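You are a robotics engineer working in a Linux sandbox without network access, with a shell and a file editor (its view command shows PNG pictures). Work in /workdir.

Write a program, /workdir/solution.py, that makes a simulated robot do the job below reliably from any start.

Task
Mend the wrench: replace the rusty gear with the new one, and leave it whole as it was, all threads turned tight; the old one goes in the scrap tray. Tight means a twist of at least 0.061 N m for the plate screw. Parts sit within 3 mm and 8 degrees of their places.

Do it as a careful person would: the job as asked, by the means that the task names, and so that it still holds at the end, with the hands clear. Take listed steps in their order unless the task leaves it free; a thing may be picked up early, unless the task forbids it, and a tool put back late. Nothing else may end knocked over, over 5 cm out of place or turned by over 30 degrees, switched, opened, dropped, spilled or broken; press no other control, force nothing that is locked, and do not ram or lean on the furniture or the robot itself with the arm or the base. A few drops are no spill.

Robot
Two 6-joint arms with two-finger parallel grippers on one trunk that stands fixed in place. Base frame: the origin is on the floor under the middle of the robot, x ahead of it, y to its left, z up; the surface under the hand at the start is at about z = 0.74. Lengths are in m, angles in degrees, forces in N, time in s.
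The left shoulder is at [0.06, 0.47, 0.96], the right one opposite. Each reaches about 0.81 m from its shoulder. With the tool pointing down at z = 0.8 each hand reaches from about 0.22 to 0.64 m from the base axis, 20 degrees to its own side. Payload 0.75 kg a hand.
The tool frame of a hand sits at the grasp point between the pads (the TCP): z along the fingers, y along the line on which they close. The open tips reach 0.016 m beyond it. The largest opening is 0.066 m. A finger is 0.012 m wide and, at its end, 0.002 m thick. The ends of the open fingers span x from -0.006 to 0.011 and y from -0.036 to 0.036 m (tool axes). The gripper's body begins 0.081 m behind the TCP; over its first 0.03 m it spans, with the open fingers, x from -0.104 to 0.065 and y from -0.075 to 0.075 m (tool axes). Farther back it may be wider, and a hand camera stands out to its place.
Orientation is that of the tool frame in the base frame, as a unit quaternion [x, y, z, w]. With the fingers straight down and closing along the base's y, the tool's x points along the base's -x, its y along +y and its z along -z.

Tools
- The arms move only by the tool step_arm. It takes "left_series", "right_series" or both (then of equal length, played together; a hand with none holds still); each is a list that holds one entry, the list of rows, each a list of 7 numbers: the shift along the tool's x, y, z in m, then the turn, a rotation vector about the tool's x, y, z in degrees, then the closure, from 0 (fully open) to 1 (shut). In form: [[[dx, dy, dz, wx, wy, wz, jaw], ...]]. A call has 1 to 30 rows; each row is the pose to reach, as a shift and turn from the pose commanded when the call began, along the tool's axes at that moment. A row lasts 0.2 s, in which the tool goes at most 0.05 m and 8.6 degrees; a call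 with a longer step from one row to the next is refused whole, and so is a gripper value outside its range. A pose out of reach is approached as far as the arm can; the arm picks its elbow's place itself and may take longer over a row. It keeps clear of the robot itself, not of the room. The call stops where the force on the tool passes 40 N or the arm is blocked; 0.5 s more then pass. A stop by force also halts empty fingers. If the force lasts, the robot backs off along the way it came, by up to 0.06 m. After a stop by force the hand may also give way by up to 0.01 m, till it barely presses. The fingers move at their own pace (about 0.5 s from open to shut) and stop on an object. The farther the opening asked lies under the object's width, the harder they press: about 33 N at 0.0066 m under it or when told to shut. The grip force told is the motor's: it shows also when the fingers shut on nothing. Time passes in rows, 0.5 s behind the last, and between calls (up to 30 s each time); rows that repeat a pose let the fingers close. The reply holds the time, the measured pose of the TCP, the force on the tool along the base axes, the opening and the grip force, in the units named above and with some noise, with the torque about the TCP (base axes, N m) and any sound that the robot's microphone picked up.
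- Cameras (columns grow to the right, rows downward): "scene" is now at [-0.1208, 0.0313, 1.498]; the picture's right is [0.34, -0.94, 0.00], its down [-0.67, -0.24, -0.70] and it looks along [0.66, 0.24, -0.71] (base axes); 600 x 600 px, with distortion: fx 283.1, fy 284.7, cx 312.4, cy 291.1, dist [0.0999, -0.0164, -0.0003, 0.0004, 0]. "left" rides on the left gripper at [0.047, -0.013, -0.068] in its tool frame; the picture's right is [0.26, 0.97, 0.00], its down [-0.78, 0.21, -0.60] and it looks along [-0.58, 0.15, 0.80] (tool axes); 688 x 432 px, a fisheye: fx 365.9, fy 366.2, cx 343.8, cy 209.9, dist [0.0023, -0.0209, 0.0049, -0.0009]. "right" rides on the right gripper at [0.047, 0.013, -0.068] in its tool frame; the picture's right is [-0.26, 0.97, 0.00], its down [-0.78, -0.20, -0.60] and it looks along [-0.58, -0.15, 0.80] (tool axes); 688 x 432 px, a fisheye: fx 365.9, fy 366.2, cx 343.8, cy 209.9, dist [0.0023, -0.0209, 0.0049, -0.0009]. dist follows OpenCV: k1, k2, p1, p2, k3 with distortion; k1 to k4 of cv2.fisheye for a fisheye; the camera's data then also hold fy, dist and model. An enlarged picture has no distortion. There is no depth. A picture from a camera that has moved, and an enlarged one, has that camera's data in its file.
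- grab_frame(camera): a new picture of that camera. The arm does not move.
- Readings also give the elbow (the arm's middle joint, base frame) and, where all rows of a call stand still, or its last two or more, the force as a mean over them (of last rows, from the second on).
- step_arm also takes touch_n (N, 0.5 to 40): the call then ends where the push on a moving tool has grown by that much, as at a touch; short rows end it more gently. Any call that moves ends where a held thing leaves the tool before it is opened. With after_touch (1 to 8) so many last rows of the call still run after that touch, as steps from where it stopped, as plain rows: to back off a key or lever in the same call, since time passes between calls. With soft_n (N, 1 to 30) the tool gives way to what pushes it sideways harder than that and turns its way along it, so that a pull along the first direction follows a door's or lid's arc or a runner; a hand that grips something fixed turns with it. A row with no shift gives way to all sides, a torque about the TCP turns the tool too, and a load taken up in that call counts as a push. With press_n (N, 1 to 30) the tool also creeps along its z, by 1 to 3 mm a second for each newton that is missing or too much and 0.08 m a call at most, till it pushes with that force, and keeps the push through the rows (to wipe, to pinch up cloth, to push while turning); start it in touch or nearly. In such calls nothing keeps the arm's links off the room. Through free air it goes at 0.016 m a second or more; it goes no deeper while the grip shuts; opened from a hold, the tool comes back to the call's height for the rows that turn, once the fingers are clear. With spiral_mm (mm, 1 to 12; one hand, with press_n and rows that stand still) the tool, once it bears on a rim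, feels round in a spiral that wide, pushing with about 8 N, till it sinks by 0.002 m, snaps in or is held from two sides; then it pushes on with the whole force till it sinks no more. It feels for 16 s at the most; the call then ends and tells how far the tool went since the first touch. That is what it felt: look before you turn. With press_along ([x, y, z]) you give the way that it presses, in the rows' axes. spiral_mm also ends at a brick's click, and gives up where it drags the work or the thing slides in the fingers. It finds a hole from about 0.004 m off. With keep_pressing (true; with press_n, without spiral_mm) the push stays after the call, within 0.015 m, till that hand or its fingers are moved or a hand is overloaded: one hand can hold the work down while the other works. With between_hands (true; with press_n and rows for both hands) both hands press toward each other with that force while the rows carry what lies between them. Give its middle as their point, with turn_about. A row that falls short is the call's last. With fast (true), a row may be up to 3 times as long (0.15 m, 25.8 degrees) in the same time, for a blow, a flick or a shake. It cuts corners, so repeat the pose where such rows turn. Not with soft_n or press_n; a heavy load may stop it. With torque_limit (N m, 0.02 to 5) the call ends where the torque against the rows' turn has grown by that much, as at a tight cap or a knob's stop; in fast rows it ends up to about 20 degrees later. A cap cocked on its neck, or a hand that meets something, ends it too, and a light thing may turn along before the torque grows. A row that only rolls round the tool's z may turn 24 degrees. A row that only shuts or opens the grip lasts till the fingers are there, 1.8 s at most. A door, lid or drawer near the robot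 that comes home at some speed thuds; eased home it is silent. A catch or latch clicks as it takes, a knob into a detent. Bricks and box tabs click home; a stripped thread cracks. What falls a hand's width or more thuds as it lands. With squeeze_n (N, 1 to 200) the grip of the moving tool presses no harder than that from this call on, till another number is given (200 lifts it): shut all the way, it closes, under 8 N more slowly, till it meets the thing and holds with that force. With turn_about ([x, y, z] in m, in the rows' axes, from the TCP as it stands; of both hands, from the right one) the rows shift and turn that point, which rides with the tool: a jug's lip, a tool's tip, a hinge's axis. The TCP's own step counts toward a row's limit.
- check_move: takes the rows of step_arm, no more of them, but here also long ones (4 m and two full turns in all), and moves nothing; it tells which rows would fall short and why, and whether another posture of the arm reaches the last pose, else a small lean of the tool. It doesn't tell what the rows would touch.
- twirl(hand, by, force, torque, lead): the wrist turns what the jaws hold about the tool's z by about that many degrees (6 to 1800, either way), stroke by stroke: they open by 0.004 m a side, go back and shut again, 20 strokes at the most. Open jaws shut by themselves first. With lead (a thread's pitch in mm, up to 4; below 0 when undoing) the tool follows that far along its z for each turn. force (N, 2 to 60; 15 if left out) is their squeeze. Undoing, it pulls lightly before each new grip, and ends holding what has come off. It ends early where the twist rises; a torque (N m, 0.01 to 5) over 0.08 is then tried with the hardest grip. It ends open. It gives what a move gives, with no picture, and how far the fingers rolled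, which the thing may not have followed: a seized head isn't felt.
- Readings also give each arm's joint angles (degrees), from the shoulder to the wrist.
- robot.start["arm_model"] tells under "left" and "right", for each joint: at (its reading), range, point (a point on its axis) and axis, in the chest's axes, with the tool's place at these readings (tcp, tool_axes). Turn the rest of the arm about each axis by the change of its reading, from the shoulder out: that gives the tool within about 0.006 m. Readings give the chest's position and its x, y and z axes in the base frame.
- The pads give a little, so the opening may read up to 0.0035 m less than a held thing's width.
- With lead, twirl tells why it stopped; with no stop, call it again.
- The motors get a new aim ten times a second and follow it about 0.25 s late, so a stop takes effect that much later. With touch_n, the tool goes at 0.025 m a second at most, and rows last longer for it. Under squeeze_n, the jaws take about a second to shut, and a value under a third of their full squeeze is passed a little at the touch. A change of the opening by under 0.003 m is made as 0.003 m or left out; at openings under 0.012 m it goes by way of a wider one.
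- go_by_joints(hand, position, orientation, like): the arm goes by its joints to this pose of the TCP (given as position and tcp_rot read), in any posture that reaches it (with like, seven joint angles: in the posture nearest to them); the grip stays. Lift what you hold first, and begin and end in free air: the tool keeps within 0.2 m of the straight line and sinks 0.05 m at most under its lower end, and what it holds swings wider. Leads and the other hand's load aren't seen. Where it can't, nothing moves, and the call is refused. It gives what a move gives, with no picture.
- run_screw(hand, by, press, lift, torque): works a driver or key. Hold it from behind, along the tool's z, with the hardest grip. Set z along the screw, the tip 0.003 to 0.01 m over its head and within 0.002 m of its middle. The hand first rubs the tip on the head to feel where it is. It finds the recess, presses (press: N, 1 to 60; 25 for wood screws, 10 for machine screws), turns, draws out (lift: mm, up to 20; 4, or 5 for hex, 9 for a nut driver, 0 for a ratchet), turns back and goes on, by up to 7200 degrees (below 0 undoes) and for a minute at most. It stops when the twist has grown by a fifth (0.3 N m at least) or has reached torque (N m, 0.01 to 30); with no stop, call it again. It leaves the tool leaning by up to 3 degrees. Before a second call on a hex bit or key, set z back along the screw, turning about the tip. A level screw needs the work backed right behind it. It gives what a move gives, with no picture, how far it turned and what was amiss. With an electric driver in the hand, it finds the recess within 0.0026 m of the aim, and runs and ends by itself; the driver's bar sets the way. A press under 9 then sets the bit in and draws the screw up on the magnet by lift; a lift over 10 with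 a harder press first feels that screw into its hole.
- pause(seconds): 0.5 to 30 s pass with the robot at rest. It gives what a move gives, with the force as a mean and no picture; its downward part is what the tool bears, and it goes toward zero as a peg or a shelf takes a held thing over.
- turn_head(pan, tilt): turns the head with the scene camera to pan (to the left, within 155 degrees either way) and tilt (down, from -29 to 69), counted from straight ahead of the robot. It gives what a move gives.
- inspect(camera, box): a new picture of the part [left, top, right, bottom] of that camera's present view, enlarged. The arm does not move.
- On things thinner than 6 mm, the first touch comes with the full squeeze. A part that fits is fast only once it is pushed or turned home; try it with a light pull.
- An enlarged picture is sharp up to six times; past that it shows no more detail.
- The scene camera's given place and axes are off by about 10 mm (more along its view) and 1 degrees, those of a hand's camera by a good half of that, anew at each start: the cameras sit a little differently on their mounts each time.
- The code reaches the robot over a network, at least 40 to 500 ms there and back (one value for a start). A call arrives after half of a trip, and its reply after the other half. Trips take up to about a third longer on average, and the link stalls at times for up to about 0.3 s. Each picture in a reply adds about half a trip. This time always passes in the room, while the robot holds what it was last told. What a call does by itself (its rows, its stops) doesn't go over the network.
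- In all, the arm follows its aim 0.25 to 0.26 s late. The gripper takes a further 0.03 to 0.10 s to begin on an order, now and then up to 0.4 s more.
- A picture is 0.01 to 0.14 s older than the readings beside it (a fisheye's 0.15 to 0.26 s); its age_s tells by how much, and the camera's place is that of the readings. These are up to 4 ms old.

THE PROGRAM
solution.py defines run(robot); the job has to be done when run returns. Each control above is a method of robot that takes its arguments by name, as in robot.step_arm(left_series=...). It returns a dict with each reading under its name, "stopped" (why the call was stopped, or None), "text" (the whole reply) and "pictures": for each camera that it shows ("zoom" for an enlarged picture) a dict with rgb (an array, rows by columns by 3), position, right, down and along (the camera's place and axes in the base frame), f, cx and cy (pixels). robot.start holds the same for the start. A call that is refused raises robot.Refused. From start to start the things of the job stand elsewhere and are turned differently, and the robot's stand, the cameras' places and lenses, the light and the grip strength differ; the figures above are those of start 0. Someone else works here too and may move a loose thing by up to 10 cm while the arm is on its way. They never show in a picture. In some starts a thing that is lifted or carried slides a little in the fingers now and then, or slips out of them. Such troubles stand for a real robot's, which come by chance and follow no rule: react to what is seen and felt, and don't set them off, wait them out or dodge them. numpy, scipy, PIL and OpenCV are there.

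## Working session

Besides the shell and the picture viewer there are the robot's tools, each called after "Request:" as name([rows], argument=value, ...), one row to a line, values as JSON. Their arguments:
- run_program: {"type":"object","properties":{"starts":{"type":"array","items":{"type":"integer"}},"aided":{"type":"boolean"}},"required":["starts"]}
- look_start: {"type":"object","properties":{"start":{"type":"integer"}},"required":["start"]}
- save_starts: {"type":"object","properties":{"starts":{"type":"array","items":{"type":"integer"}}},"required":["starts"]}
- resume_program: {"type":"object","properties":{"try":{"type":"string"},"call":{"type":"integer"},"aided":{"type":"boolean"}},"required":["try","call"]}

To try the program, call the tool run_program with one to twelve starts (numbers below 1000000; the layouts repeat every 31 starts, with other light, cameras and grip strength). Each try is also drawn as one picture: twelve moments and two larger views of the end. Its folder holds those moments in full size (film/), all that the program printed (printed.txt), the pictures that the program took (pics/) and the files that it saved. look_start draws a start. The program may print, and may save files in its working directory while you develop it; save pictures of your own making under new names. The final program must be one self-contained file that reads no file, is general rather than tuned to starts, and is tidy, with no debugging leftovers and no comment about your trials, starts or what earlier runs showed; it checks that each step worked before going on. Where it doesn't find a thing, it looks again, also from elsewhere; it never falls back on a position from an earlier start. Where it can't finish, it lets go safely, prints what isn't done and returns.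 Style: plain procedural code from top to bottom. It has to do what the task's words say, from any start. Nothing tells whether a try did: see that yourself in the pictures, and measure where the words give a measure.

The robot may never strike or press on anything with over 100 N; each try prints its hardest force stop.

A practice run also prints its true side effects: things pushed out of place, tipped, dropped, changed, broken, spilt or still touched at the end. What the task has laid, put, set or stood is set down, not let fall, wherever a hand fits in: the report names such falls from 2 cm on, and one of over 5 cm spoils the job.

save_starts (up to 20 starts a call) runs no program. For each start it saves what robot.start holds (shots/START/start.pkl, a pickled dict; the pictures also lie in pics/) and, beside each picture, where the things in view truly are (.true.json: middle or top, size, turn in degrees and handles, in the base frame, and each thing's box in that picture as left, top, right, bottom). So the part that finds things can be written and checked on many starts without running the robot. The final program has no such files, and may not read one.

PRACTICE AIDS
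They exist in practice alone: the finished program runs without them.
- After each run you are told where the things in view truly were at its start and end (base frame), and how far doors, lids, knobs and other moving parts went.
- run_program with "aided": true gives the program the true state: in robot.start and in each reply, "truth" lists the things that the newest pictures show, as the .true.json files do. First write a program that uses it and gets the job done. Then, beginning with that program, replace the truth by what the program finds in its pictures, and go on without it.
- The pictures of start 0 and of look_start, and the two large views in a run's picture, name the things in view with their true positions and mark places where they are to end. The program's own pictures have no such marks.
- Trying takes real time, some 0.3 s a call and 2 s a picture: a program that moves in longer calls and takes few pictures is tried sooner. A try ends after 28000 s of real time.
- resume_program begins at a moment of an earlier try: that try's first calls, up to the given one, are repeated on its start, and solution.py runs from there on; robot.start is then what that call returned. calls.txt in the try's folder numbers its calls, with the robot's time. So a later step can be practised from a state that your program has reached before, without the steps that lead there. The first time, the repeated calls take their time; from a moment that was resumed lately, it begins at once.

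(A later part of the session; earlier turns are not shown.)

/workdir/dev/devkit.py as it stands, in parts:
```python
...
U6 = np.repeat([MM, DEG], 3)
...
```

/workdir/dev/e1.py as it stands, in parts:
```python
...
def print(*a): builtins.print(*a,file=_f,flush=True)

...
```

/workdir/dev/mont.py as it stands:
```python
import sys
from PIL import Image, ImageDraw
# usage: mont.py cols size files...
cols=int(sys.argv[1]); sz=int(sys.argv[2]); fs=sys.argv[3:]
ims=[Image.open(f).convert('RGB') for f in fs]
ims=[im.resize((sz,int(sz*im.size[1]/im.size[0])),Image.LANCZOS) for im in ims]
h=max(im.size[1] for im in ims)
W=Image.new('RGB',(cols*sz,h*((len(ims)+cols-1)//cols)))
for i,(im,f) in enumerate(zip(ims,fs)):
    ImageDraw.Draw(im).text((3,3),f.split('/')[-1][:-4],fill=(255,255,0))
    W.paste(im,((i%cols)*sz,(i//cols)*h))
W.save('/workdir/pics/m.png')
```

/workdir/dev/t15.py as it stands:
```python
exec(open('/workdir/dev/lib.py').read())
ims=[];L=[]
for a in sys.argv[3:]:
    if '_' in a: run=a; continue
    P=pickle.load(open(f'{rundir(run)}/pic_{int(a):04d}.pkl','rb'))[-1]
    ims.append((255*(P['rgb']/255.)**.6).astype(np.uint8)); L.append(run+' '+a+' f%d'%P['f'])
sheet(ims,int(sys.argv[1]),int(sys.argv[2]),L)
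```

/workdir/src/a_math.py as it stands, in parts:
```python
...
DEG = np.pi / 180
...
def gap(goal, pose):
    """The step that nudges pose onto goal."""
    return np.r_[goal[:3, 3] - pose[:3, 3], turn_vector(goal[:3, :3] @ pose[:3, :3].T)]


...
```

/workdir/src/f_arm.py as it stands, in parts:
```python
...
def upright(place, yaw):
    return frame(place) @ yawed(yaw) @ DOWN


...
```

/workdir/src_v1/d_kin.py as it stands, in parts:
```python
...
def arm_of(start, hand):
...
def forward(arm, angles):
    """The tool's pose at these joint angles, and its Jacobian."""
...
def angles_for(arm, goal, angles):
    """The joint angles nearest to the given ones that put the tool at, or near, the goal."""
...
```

View /workdir/pics/m.png

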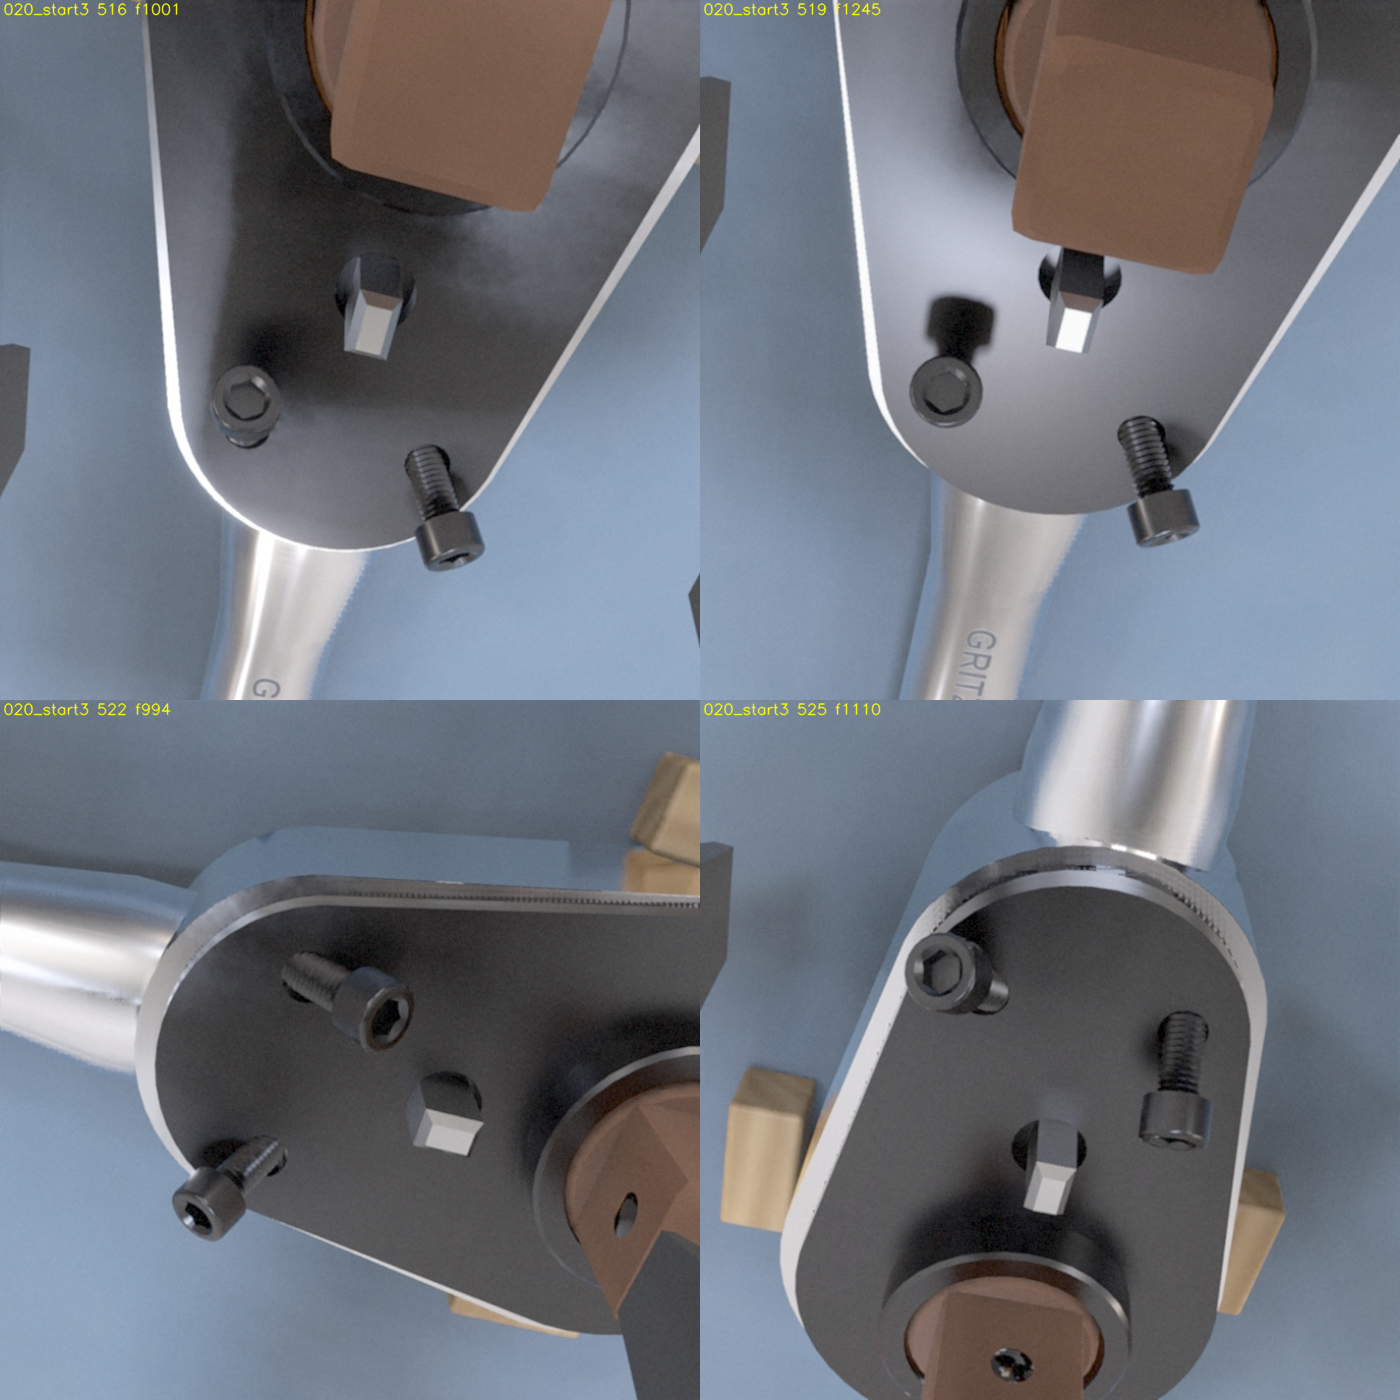

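```bash
cd /workdir && cat dev/x9.py; sed -n '/\[55[0-9]\]/,$p' runs/018_start3/log.txt | cut -c1-235 | head -75
```

```text
def stroke(by, back=True):
    rows=[]
    j=1-.015/.066
    if back:
        rows+=[[0,0,0,0,0,float(t),j] for t in np.linspace(0,-by,15)]
        rows+=[[0,0,0,0,0,float(t),1.] for t in np.linspace(-by,0,15)]
    else:
        rows+=[[0,0,0,0,0,float(t),1.] for t in np.linspace(0,by,15)]
        cell.command['left']=cell.command['left']@yawed(by)
    cell.jaw['left']=1.
    order('step_arm',left_series=[rows]); state('stroke')
def run(robot):
    restore(Spy(robot), BLOB)
    c=np.array([-.0005,.0005,0])
    lift(upright(c+[0,0,.09],90),8*MM)
    P=np.array([-.08,.148,0])
    travel(upright(P+[0,0,.05],90)); state()
    snap(P+[0,-.02,.03],.05)
    lower(upright(P+[0,0,.026],90),force=4); snap(P+[0,-.02,.01],.05)
    set_jaws(.046); state('open'); truth(['plate'],'left')
    cell.poses['plate']=frame(P+[0,0,.008])
    lift(upright(P+[0,0,.06],90),12*MM); r=look(P+[0,-.02,.01],.055,plate=spread([2,2,0],[0,0,2]))
    P=r['plate']['pose'][:3,3]*[1,1,0]; cell.poses['plate']=r['plate']['pose']
    lower(upright(P+[0,0,.029],90)); set_jaws(0,hold=2); state('shut')
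    cell.poses['plate']=inverse(tool_pose())@cell.poses['plate']; cell.held=['plate']; log(p6(DOWN@cell.poses['plate']))
    lift(upright(P+[0,0,.05],90),12*MM); look(P+[0,-.02,.03],.055,plate=spread(1,[1,2,2]))
    travel(upright(c+[0,0,.095],90)); state()
    r=look(c+[0,-.02,.07],.055,plate=spread(1,[1,2,2]),body=spread([1,1,0],[0,0,.3]))
    checkpoint('over')
    off=(upright([0,0,0],90)@cell.poses['plate'])[:3,3]*[0,1,0]
    for z in (70,64,58,54,47):
        lower(upright(c-off+[0,0,z*MM],90),force=5); snap(c+[0,-.025,z*MM-.016],.045)
    set_jaws(.046); state('open'); truth(['plate'],'left')
    cell.held=[]; cell.poses['plate']=frame(c+[0,0,.028])
    lift(upright(c+[0,0,.085],90),12*MM)
    glide(upright(c+SCREWS[0]+[0,0,.085],110),width=.03); snap([0,-.045,.035],.03)
    set_jaws(.016)
    checkpoint('on')
    lower(upright(c+SCREWS[0]+[0,0,.0495],110))
    stroke(320,False); truth(['screw'],'left')
    for i in range(13):
        stroke(320); truth(['screw'],'left')
    snap(SCREWS[0]+[0,0,.035])
    checkpoint('tight')
[550] step_arm  None ['stops so far: 1, the hardest at 47 N']
[550] steer miss [ 0.9 -0.7  0.4] t 1026.9 tool [  0.02 100.95  18.1   -0.25   0.34   0.6 ] lag [-0.14  0.82 -0.53 -0.29 -0.49  0.01] F [-6.58, 5.2, 2.9] T [0.08, 0.07, -0.14] w 0.0399 0.0
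[551] step_arm  None ['stops so far: 1, the hardest at 47 N']
[551] set_jaws t 1028.1 tool [  1.02 100.29  18.36  -0.41   0.02   0.8 ] lag [-0.16  0.85 -0.54 -0.21 -0.17 -0.29] F [-4.05, 3.53, 3.38] T [0.08, 0.21, -0.06] w 0.0129 30.2
[551] [ -2.16   0.05 -18.36   0.35   0.31 -90.36]
[552] step_arm  None ['stops so far: 1, the hardest at 47 N']
[552] steer miss [-3.9  1.6 -0. ] t 1029.6 tool [ 4.45 98.88 33.58 -0.96 -1.08  0.7 ] lag [-0.1  -0.55 -0.65  0.06  0.27 -0.41] F [2.78, -1.32, -4.76] T [-0.11, -0.05, -0.09] w 0.0129 29.9
[553] step_arm  None ['stops so far: 1, the hardest at 47 N']
[553] glide miss [-0.5 -0.1 -7.7] t 1031.7 tool [  4.57  99.09 121.45  -1.28  -1.69   0.6 ] lag [ 0.27 -0.41 -1.03 -0.23  0.39 -0.32] F [0.8, -0.2, -4.8] T [-0.13, -0.07, 0.04] w 0.0129 30.1
[554] step_arm  None ['stops so far: 1, the hardest at 47 N']
[554] glide miss [ 0.1  1.4 -6.6] t 1035.4 tool [  0.1  -28.49 106.97  -0.41  -0.44  90.6 ] lag [ 0.35  0.67 -0.6   0.18 -0.21  0.12] F [-7.9, 10.6, -0.1] T [0.11, 0.04, -0.09] w 0.0129 30.6
[556] fit 0.3s cam [-0.03  0.63  0.3   0.15 -0.02 -0.02] board 86%/168 body 98%/160 pawl 68%/93 plate 0%/185 lever 62%/149 rusty gear 0%/15 near screw 9%/100 far screw 0%/94
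[556]      body on None [ 0.28  0.16  0.    0.    0.   -0.16] sd [0.1  0.13 0.   0.   0.   0.13]
[556]      pawl on body [ -0.33 -29.55   0.     0.     0.    -0.73] sd [0.07 0.11 0.   0.   0.   0.79]
[556]      lever on hand [ -1.45   0.15 -19.13  -0.34   0.59 -90.11] sd [0.34 0.13 0.35 0.34 1.02 0.27]
[557] step_arm  None ['stops so far: 1, the hardest at 47 N']
[557] steer miss [ -0.4  -0.3 -18.2] t 1038.2 tool [  0.43 -27.84  94.34   0.46  -0.08  89.8 ] lag [ 0.37  0.45 -0.34  0.04 -0.35 -0.57] F [-8.0, 9.76, 0.56] T [-0.12, -0.02, 0.11] w 0.0129 30.3
[558] step_arm  None ['stops so far: 1, the hardest at 47 N']
[558] steer miss [ -1.8   1.9 -12.7] t 1039.7 tool [  1.69 -29.87  88.82   0.1   -0.42  89.6 ] lag [ 0.36  0.82 -0.33  0.02  0.22 -0.64] F [-1.61, 2.42, 2.68] T [0.02, 0.09, 0.08] w 0.0129 30.5
[559] step_arm  None ['stops so far: 1, the hardest at 47 N']
[559] steer miss [ 0.3  0.4 -4. ] t 1041.1 tool [ -0.24 -28.67  80.21   0.97   0.04  89.3 ] lag [ 0.24  0.52 -0.22  0.19 -0.   -0.59] F [-4.75, 6.88, 1.61] T [-0.02, -0.06, 0.0] w 0.0129 29.8
[560] step_arm  None ['stops so far: 1, the hardest at 47 N']
[560] steer miss [ 0.3 -0.2 -1.2] t 1042.6 tool [ -0.23 -28.08  77.38   1.17   0.16  89.4 ] lag [ 0.23  0.46 -0.07  0.04 -0.35 -0.45] F [-5.53, 7.1, 1.84] T [0.11, 0.07, 0.02] w 0.0129 29.8
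[561] step_arm  None ['stops so far: 1, the hardest at 47 N']
[561] steer miss [-0.1  0.2 -1.2] t 1044.1 tool [  0.13 -28.54  77.39   1.07   0.05  89.3 ] lag [ 0.2   0.48  0.15  0.09 -0.4  -0.45] F [-3.4, 4.32, 1.79] T [0.11, 0.08, 0.04] w 0.0129 29.9
[562] step_arm  None ['stops so far: 1, the hardest at 47 N']
[562] steer miss [-0.2  0.6 -0. ] t 1045.6 tool [  0.19 -28.87  76.16   0.84  -0.07  89.4 ] lag [ 0.18  0.56 -0.01  0.04  0.09 -0.48] F [2.23, -2.17, 2.09] T [0.01, -0.01, 0.05] w 0.0129 30.2
[564] fit 0.2s cam [ 0.02  0.35  0.41  0.11 -0.11  0.  ] board 85%/132 body 96%/146 pawl 80%/17 plate 0%/167 lever 64%/148 rusty gear 17%/46 near screw 8%/108 far screw 8%/104
[564]      body on None [ 0.3   0.03  0.    0.    0.   -0.31] sd [0.12 0.15 0.   0.   0.   0.13]
[564]      pawl on body [ -0.27 -29.47   0.     0.     0.    -0.79] sd [0.11 0.26 0.   0.   0.   0.91]
[564]      lever on hand [ -1.22   0.14 -19.44  -0.27   0.51 -90.41] sd [0.38 0.13 0.39 0.36 1.17 0.34]
[564] CHECKPOINT lever
[565] step_arm  None ['stops so far: 1, the hardest at 47 N']
[565] steer miss [-1.   1.2 -9.1] t 1048.4 tool [  0.96 -29.61  72.51   0.73  -0.17  89.4 ] lag [ 0.16  0.71  0.23  0.1  -0.17 -0.41] F [0.28, -0.01, 3.09] T [0.07, 0.01, 0.03] w 0.0129 29.7
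[566] step_arm  None ['stops so far: 1, the hardest at 47 N']
[566] steer miss [ 1.2 -1.5 -1.6] t 1049.9 tool [ -1.02 -27.2   65.06   1.47   0.49  89.4 ] lag [ 0.15  0.41  0.21  0.11 -0.4  -0.41] F [-2.98, 4.14, 1.45] T [-0.06, -0.06, -0.1] w 0.0129 30.0
[567] step_arm  None ['stops so far: 1, the hardest at 47 N']
[567] steer miss [-0.  -0.1 -1.6] t 1051.3 tool [  0.09 -28.47  65.05   1.15   0.12  89.4 ] lag [ 0.11  0.46  0.42  0.22 -0.59 -0.51] F [-0.02, 0.5, 2.38] T [0.03, 0.14, -0.06] w 0.0129 30.1
[568] step_arm  None ['stops so far: 1, the hardest at 47 N']
[568] steer miss [-0.5  0.4 -1.1] t 1052.8 tool [  0.48 -28.98  64.56   0.96  -0.    89.4 ] lag [ 0.09  0.52  0.55  0.19 -0.38 -0.43] F [1.37, -1.19, 2.97] T [0.05, 0.12, -0.07] w 0.0129 29.6
[569] step_arm  None ['stops so far: 1, the hardest at 47 N']
[569] steer miss [ 0.5 -0.6  1.2] t 1054.3 tool [ -0.4  -27.99  62.26   1.06   0.1   89.4 ] lag [ 0.07  0.54  0.26  0.21 -0.14 -0.48] F [2.17, -1.95, 2.59] T [0.03, 0.13, -0.07] w 0.0129 29.7
[570] step_arm  None ['stops so far: 1, the hardest at 47 N']
[570] steer miss [ 0.3 -0.3 -6.2] t 1055.8 tool [ -0.27 -28.31  57.63   1.06   0.12  89.4 ] lag [ 0.04  0.54  0.4   0.22 -0.6  -0.48] F [-0.14, 0.29, 3.26] T [0.06, 0.1, -0.08] w 0.0129 30.3
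[571] step_arm  None ['stops so far: 1, the hardest at 47 N']
[571] steer miss [ 0.1 -0.1 -3.1] t 1057.3 tool [ -0.07 -28.41  54.53   1.     0.04  89.4 ] lag [ 0.01  0.55  0.39  0.24 -0.4  -0.44] F [1.61, -1.21, 2.87] T [0.03, 0.12, -0.03] w 0.0129 29.8
[572] step_arm  None ['stops so far: 1, the hardest at 47 N']
[572] steer miss [-0.4  0.5 -2.2] t 1058.7 tool [  0.33 -28.98  53.62   0.78  -0.16  89.4 ] lag [-0.02  0.68  0.36  0.27 -0.28 -0.45] F [1.47, -1.28, 3.4] T [0.07, 0.05, -0.07] w 0.0129 30.0
[573] step_arm  None ['stops so far: 1, the hardest at 47 N']
[573] steer miss [-0.5  1.2 -1.5] t 1060.2 tool [  0.44 -29.61  52.92   0.58  -0.28  89.4 ] lag [-0.07  0.82  0.35  0.25 -0.13 -0.45] F [1.88, -3.01, 4.76] T [0.03, -0.01, -0.04] w 0.0129 29.7
[574] step_arm  None ['stops so far: 1, the hardest at 47 N']
[574] steer miss [-0.5  1.5 -1.2] t 1061.8 tool [  0.44 -29.89  52.63   0.48  -0.31  89.4 ] lag [-0.11  0.92  0.39  0.17 -0.04 -0.41] F [1.58, -2.56, 5.15] T [0.01, 0.06, -0.01] w 0.0129 30.2
[575] step_arm  None ['stops so far: 1, the hardest at 47 N']
[575] steer miss [-0.3  1.5 -1. ] t 1063.3 tool [  0.25 -29.91  52.44   0.5   -0.29  89.4 ] lag [-0.16  0.99  0.47  0.14 -0.02 -0.41] F [-0.93, 0.07, 5.77] T [-0.17, -0.14, 0.02] w 0.0129 29.8
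[577] fit 0.2s cam [-0.09  0.11  0.45  0.08 -0.12  0.  ] board 82%/87 body 97%/115 plate 1%/127 lever 60%/143 rusty gear 52%/50 near screw 16%/118 far screw 9%/116
[577]      body on None [ 0.47 -0.    0.    0.    0.   -0.55] sd [0.15 0.19 0.   0.   0.   0.13]
[577]      lever on hand [ -0.69   0.12 -19.29   0.81  -0.54 -90.12] sd [0.45 0.14 0.46 0.38 1.36 0.36]
[578] step_arm  None ['stops so far: 1, the hardest at 47 N']
[578] steer miss [-0.2  1.4 -0.7] t 1066.0 tool [  0.25 -30.18  52.05   0.18  -0.07  88.9 ] lag [-0.2   1.1   0.98  0.1  -0.13 -0.41] F [4.19, -5.77, 9.2] T [-0.04, 0.05, 0.05] w 0.0129 30.0
[579] step_arm  None ['stops so far: 1, the hardest at 47 N']
[579] steer miss [ 0.   0.3 -0.7] t 1067.5 tool [ -0.01 -29.1   52.04   0.18  -0.05  88.9 ] lag [-0.26  1.43  1.14  0.26 -0.03 -0.48] F [1.42, -2.2, 10.57] T [-0.17, -0.14, 0.11] w 0.0129 30.5
[580] step_arm  None ['stops so far: 1, the hardest at 47 N']
[580] steer miss [ 0.2 -0.  -0.5] t 1068.9 tool [ -0.13 -28.78  51.85   0.17  -0.07  88.9 ] lag [-0.35  1.66  1.47  0.4  -0.24 -0.54] F [5.68, -6.91, 14.45] T [0.0, 0.01, -0.06] w 0.0129 30.6
[581] step_arm  None ['stops so far: 1, the hardest at 47 N']
[581] steer miss [ 0.1 -0.4 -0.2] t 1070.3 tool [ -0.05 -28.26  51.48  -0.36   0.06  89.2 ] lag [-0.24  2.13  1.29  0.    0.22 -0.54] F [5.52, -7.25, 16.1] T [0.04, 0.05, 0.08] w 0.0129 30.2
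[582] step_arm  None ['heard: snap', 'stops so far: 1, the hardest at 47 N']
[582] steer miss [-0.1 -0.7  0.4] t 1071.8 tool [  0.17 -27.94  50.87  -0.52  -0.01  89.2 ] lag [-0.19  2.46  1.34  0.21  0.09 -0.71] F [4.06, -5.45, 17.63] T [-0.03, 0.02, 0.07] w 0.0129 30.1
[583] step_arm  None ['stops so far: 1, the hardest at 47 N']
[583] steer miss [-0.1 -0.7  0.4] t 1073.2 tool [  0.17 -27.86  50.87  -0.54   0.03  89.2 ] lag [-0.17  2.72  1.63  0.29 -0.2  -0.77] F [1.64, -2.32, 19.78] T [-0.13, -0.03, 0.05] w 0.0129 29.8
[584] step_arm  None ['stops so far: 1, the hardest at 47 N']
[584] steer miss [ 0.1 -1.1  0.8] t 1074.8 tool [ -0.03 -27.42  50.48  -0.73   0.01  89.2 ] lag [-0.11  3.18  1.47  0.24  0.15 -0.7 ] F [1.33, -2.14, 22.37] T [-0.21, -0.21, 0.05] w 0.0129 29.6
[585] step_arm  None ['stops so far: 1, the hardest at 47 N']
[585] steer miss [ 0.1 -1.2  0.8] t 1076.2 tool [ -0.03 -27.34  50.48  -0.75   0.04  89.3 ] lag [-0.06  3.49  1.68  0.29 -0.23 -0.75] F [-3.76, 4.56, 24.63] T [-0.01, 0.0, 0.07] w 0.0129 29.9
[586] step_arm  None ['stops so far: 1, the hardest at 47 N']
[586] steer miss [ 0.1 -0.8  2. ] t 1077.7 tool [ -0.04 -27.62  49.31  -0.95   0.07  89.  ] lag [ 0.02  3.76  1.73  0.18  0.04 -0.41] F [-2.2, 2.29, 25.83] T [-0.18, -0.16, 0.14] w 0.0129 29.8
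```

```bash
cd /workdir && cat > dev/t16.py <<'E'
exec(open('/workdir/dev/lib.py').read())
s=pickle.load(open('shots/2/start.pkl','rb'))
arm=arm_of(s,'left')
np.set_printoptions(precision=4)
print(arm['range']/DEG, arm['point'], arm['at']/DEG)
np.set_printoptions(precision=1)
for n in range(20):
    T=json.load(open(f'shots/{n}/pics/000_scene.true.json'))['things']+json.load(open(f'shots/{n}/pics/000_left.true.json'))['things']
    g=lambda nm:[t for t in T if t['name']==nm and 'centre' in t]
    X=g('wrench body')[0]['centre'][0]
    G=g('gear'); Tr=g('scrap tray')
    f=lambda t:(np.array(t[0]['centre'][:2])-[X,.088])*1000 if t else None
    print(n,X,f(G),G and G[0]['yaw'], G and round(np.hypot(G[0]['centre'][0]-.06,G[0]['centre'][1]-.47),3),f(Tr),Tr and Tr[0]['yaw'], [t['name'] for t in T if t['name'] not in ('gear','ratchet cover plate','plate screw','red reversing lever','rusty gear','scrap tray','wrench body','blue work board','yellow t-handle hex key','wrench leaflet')])
for r in (.54,.56,.57,.58,.585,.59,.6):
    for z in (.8,.85,.9):
        goal=upright([.06+r*.7,.47-r*.714,z],0)
        q=angles_for(arm,goal,arm['at']); print(r,z,q/DEG,gap(goal,forward(arm,q)[0])/U6)
E
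python3 dev/t16.py
```

```text
[[-175.  175.]
 [-104.   70.]
 [   2.  178.]
 [-175.  175.]
 [-105.  126.]
 [-175.  175.]] [[0.06   0.47   0.9118]
 [0.06   0.47   0.9598]
 [0.1122 0.4087 1.2549]
 [0.2409 0.2577 1.2805]
 [0.3052 0.1822 1.2933]
 [0.3038 0.1838 1.1886]] [49.57  4.04 78.6   0.04 98.52 49.41]
0 0.415 [-82. 135.] 147.0 0.368 [ 75. 215.] -90.0 []
1 0.365 [ 93. -30.] 154.0 0.573 [ 75. 215.] -90.0 []
2 0.465 [-97.  -4.] 55.0 0.494 [ 75. 215.] -90.0 []
3 0.415 [-91. -46.] 132.0 0.503 [ 75. 215.] -90.0 []
4 0.465 [87. 17.] -72.0 0.613 [ 75. 215.] -90.0 []
5 0.415 [-27. 134.] -143.0 0.411 [ 75. 215.] -90.0 []
6 0.465 [ 78. -23.] -179.0 0.63 [ 75. 215.] -90.0 []
7 0.465 [52. 85.] 28.0 0.545 [ 75. 215.] -90.0 []
8 0.365 [-88. -11.] -113.0 0.449 [ 75. 215.] -90.0 []
9 0.415 [-88.  72.] -102.0 0.409 [ 75. 215.] -90.0 []
10 0.465 [ 86. -17.] 65.0 0.633 [ 75. 215.] -90.0 []
11 0.415 [-86.  53.] -127.0 0.425 [ 75. 215.] -90.0 []
12 0.415 [91.  7.] 12.0 0.583 [ 75. 215.] -90.0 []
13 0.465 [-78.  59.] -130.0 0.46 [ 75. 215.] -90.0 []
14 0.415 [-92.  55.] 152.0 0.42 [ 64. 189.] 90.0 []
15 0.415 [ 90. -40.] 18.0 0.613 [ 75. 215.] -90.0 []
16 0.415 [-108.   -6.] 160.0 0.46 [ 75. 215.] -90.0 []
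17 0.415 [-70. 138.] 7.0 0.375 [ 75. 215.] -90.0 []
18 0.415 [-42.  87.] -180.0 0.43 [ 75. 215.] -90.0 []
19 0.415 [-108.  -40.] 114.0 0.489 [ 75. 215.] -90.0 []
0.54 0.8 [45.6 48.2 64.5  0.  67.3 45.5] [ 0. -0.  0.  0.  0.  0.]
0.54 0.85 [45.6 44.2 62.   0.  73.9 45.5] [ 0. -0.  0. -0.  0. -0.]
0.54 0.9 [45.6 41.5 57.2  0.  81.4 45.5] [ 0. -0.  0.  0.  0.  0.]
0.56 0.8 [45.6 52.8 55.4  0.  71.8 45.5] [ 0. -0.  0.  0.  0.  0.]
0.56 0.85 [45.6 49.3 52.4  0.  78.4 45.5] [ 0. -0.  0.  0.  0.  0.]
0.56 0.9 [45.6 47.2 46.6  0.  86.2 45.5] [ 0. -0.  0.  0.  0.  0.]
0.57 0.8 [45.6 55.5 50.1  0.  74.4 45.5] [ 0. -0.  0. -0.  0. -0.]
0.57 0.85 [45.6 52.2 46.7  0.  81.1 45.5] [ 0. -0.  0.  0.  0.  0.]
0.57 0.9 [45.6 50.8 40.   0.  89.3 45.5] [ 0. -0.  0.  0.  0.  0.]
0.58 0.8 [45.6 58.6 43.9  0.  77.5 45.5] [ 0. -0.  0.  0.  0.  0.]
0.58 0.85 [45.6 55.7 40.   0.  84.3 45.5] [ 0. -0.  0.  0.  0.  0.]
0.58 0.9 [45.6 55.3 31.3  0.  93.5 45.5] [ 0. -0.  0.  0.  0.  0.]
0.585 0.8 [45.6 60.4 40.4  0.  79.2 45.5] [ 0. -0.  0.  0.  0.  0.]
0.585 0.85 [45.6 57.8 35.9  0.  86.3 45.5] [ 0. -0.  0.  0.  0.  0.]
0.585 0.9 [45.6 58.5 25.   0.  96.5 45.5] [ 0. -0.  0.  0.  0.  0.]
0.59 0.8 [45.6 62.5 36.4  0.  81.2 45.5] [ 0. -0.  0.  0.  0.  0.]
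0.59 0.85 [45.6 60.3 31.1  0.  88.7 45.5] [ 0. -0.  0.  0.  0.  0.]
0.59 0.9 [ 45.6  70.    2.    0.  110.6  45.5] [ 7.8 -8.   0.4 -1.8 -1.8  0. ]
0.6 0.8 [45.6 68.  25.3  0.  86.7 45.5] [ 0. -0.  0.  0.  0.  0.]
0.6 0.85 [45.6 63.1 25.5  0.  91.3 45.5] [ 3.8 -3.8  0.4  0.   0.   0. ]
0.6 0.9 [ 45.6  68.8   4.8   0.  106.4  45.5] [ 7.6 -7.8  2.5 -0.   0.   0. ]
```

```bash
cd /workdir && ls runs/006_start0/pics runs/006_start1/pics | head -40; python3 dev/mont.py 3 600 runs/006_start0/pics/*zoom.png runs/006_start1/pics/*zoom.png 2>&1 >/dev/null; a=$(ls runs/006_start0/pics/*zoom*.png | head -1); b=$(ls runs/006_start1/pics/*zoom*.png | head -1); c=$(ls runs/006_start3/pics/*zoom*.png | head -1); python3 dev/mont.py 3 640 $a $b $c; cp pics/m.png pics/m1.png; python3 dev/t15.py 4 480 018_start3 444 447 450 453 532 535 538 541
```

```text
runs/006_start0/pics:
000_left.json
000_left.png
000_right.json
000_right.png
000_scene.json
000_scene.png
004_left.json
004_left.png
005_zoom.json
005_zoom.png
007_left.json
007_left.png
008_zoom.json
008_zoom.png
010_left.json
010_left.png
011_zoom.json
011_zoom.png
014_left.json
014_left.png
015_zoom.json
015_zoom.png

runs/006_start1/pics:
000_left.json
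000_left.png
000_right.json
000_right.png
000_scene.json
000_scene.png
004_left.json
004_left.png
005_zoom.json
005_zoom.png
007_left.json
007_left.png
008_zoom.json
008_zoom.png
010_left.json
```

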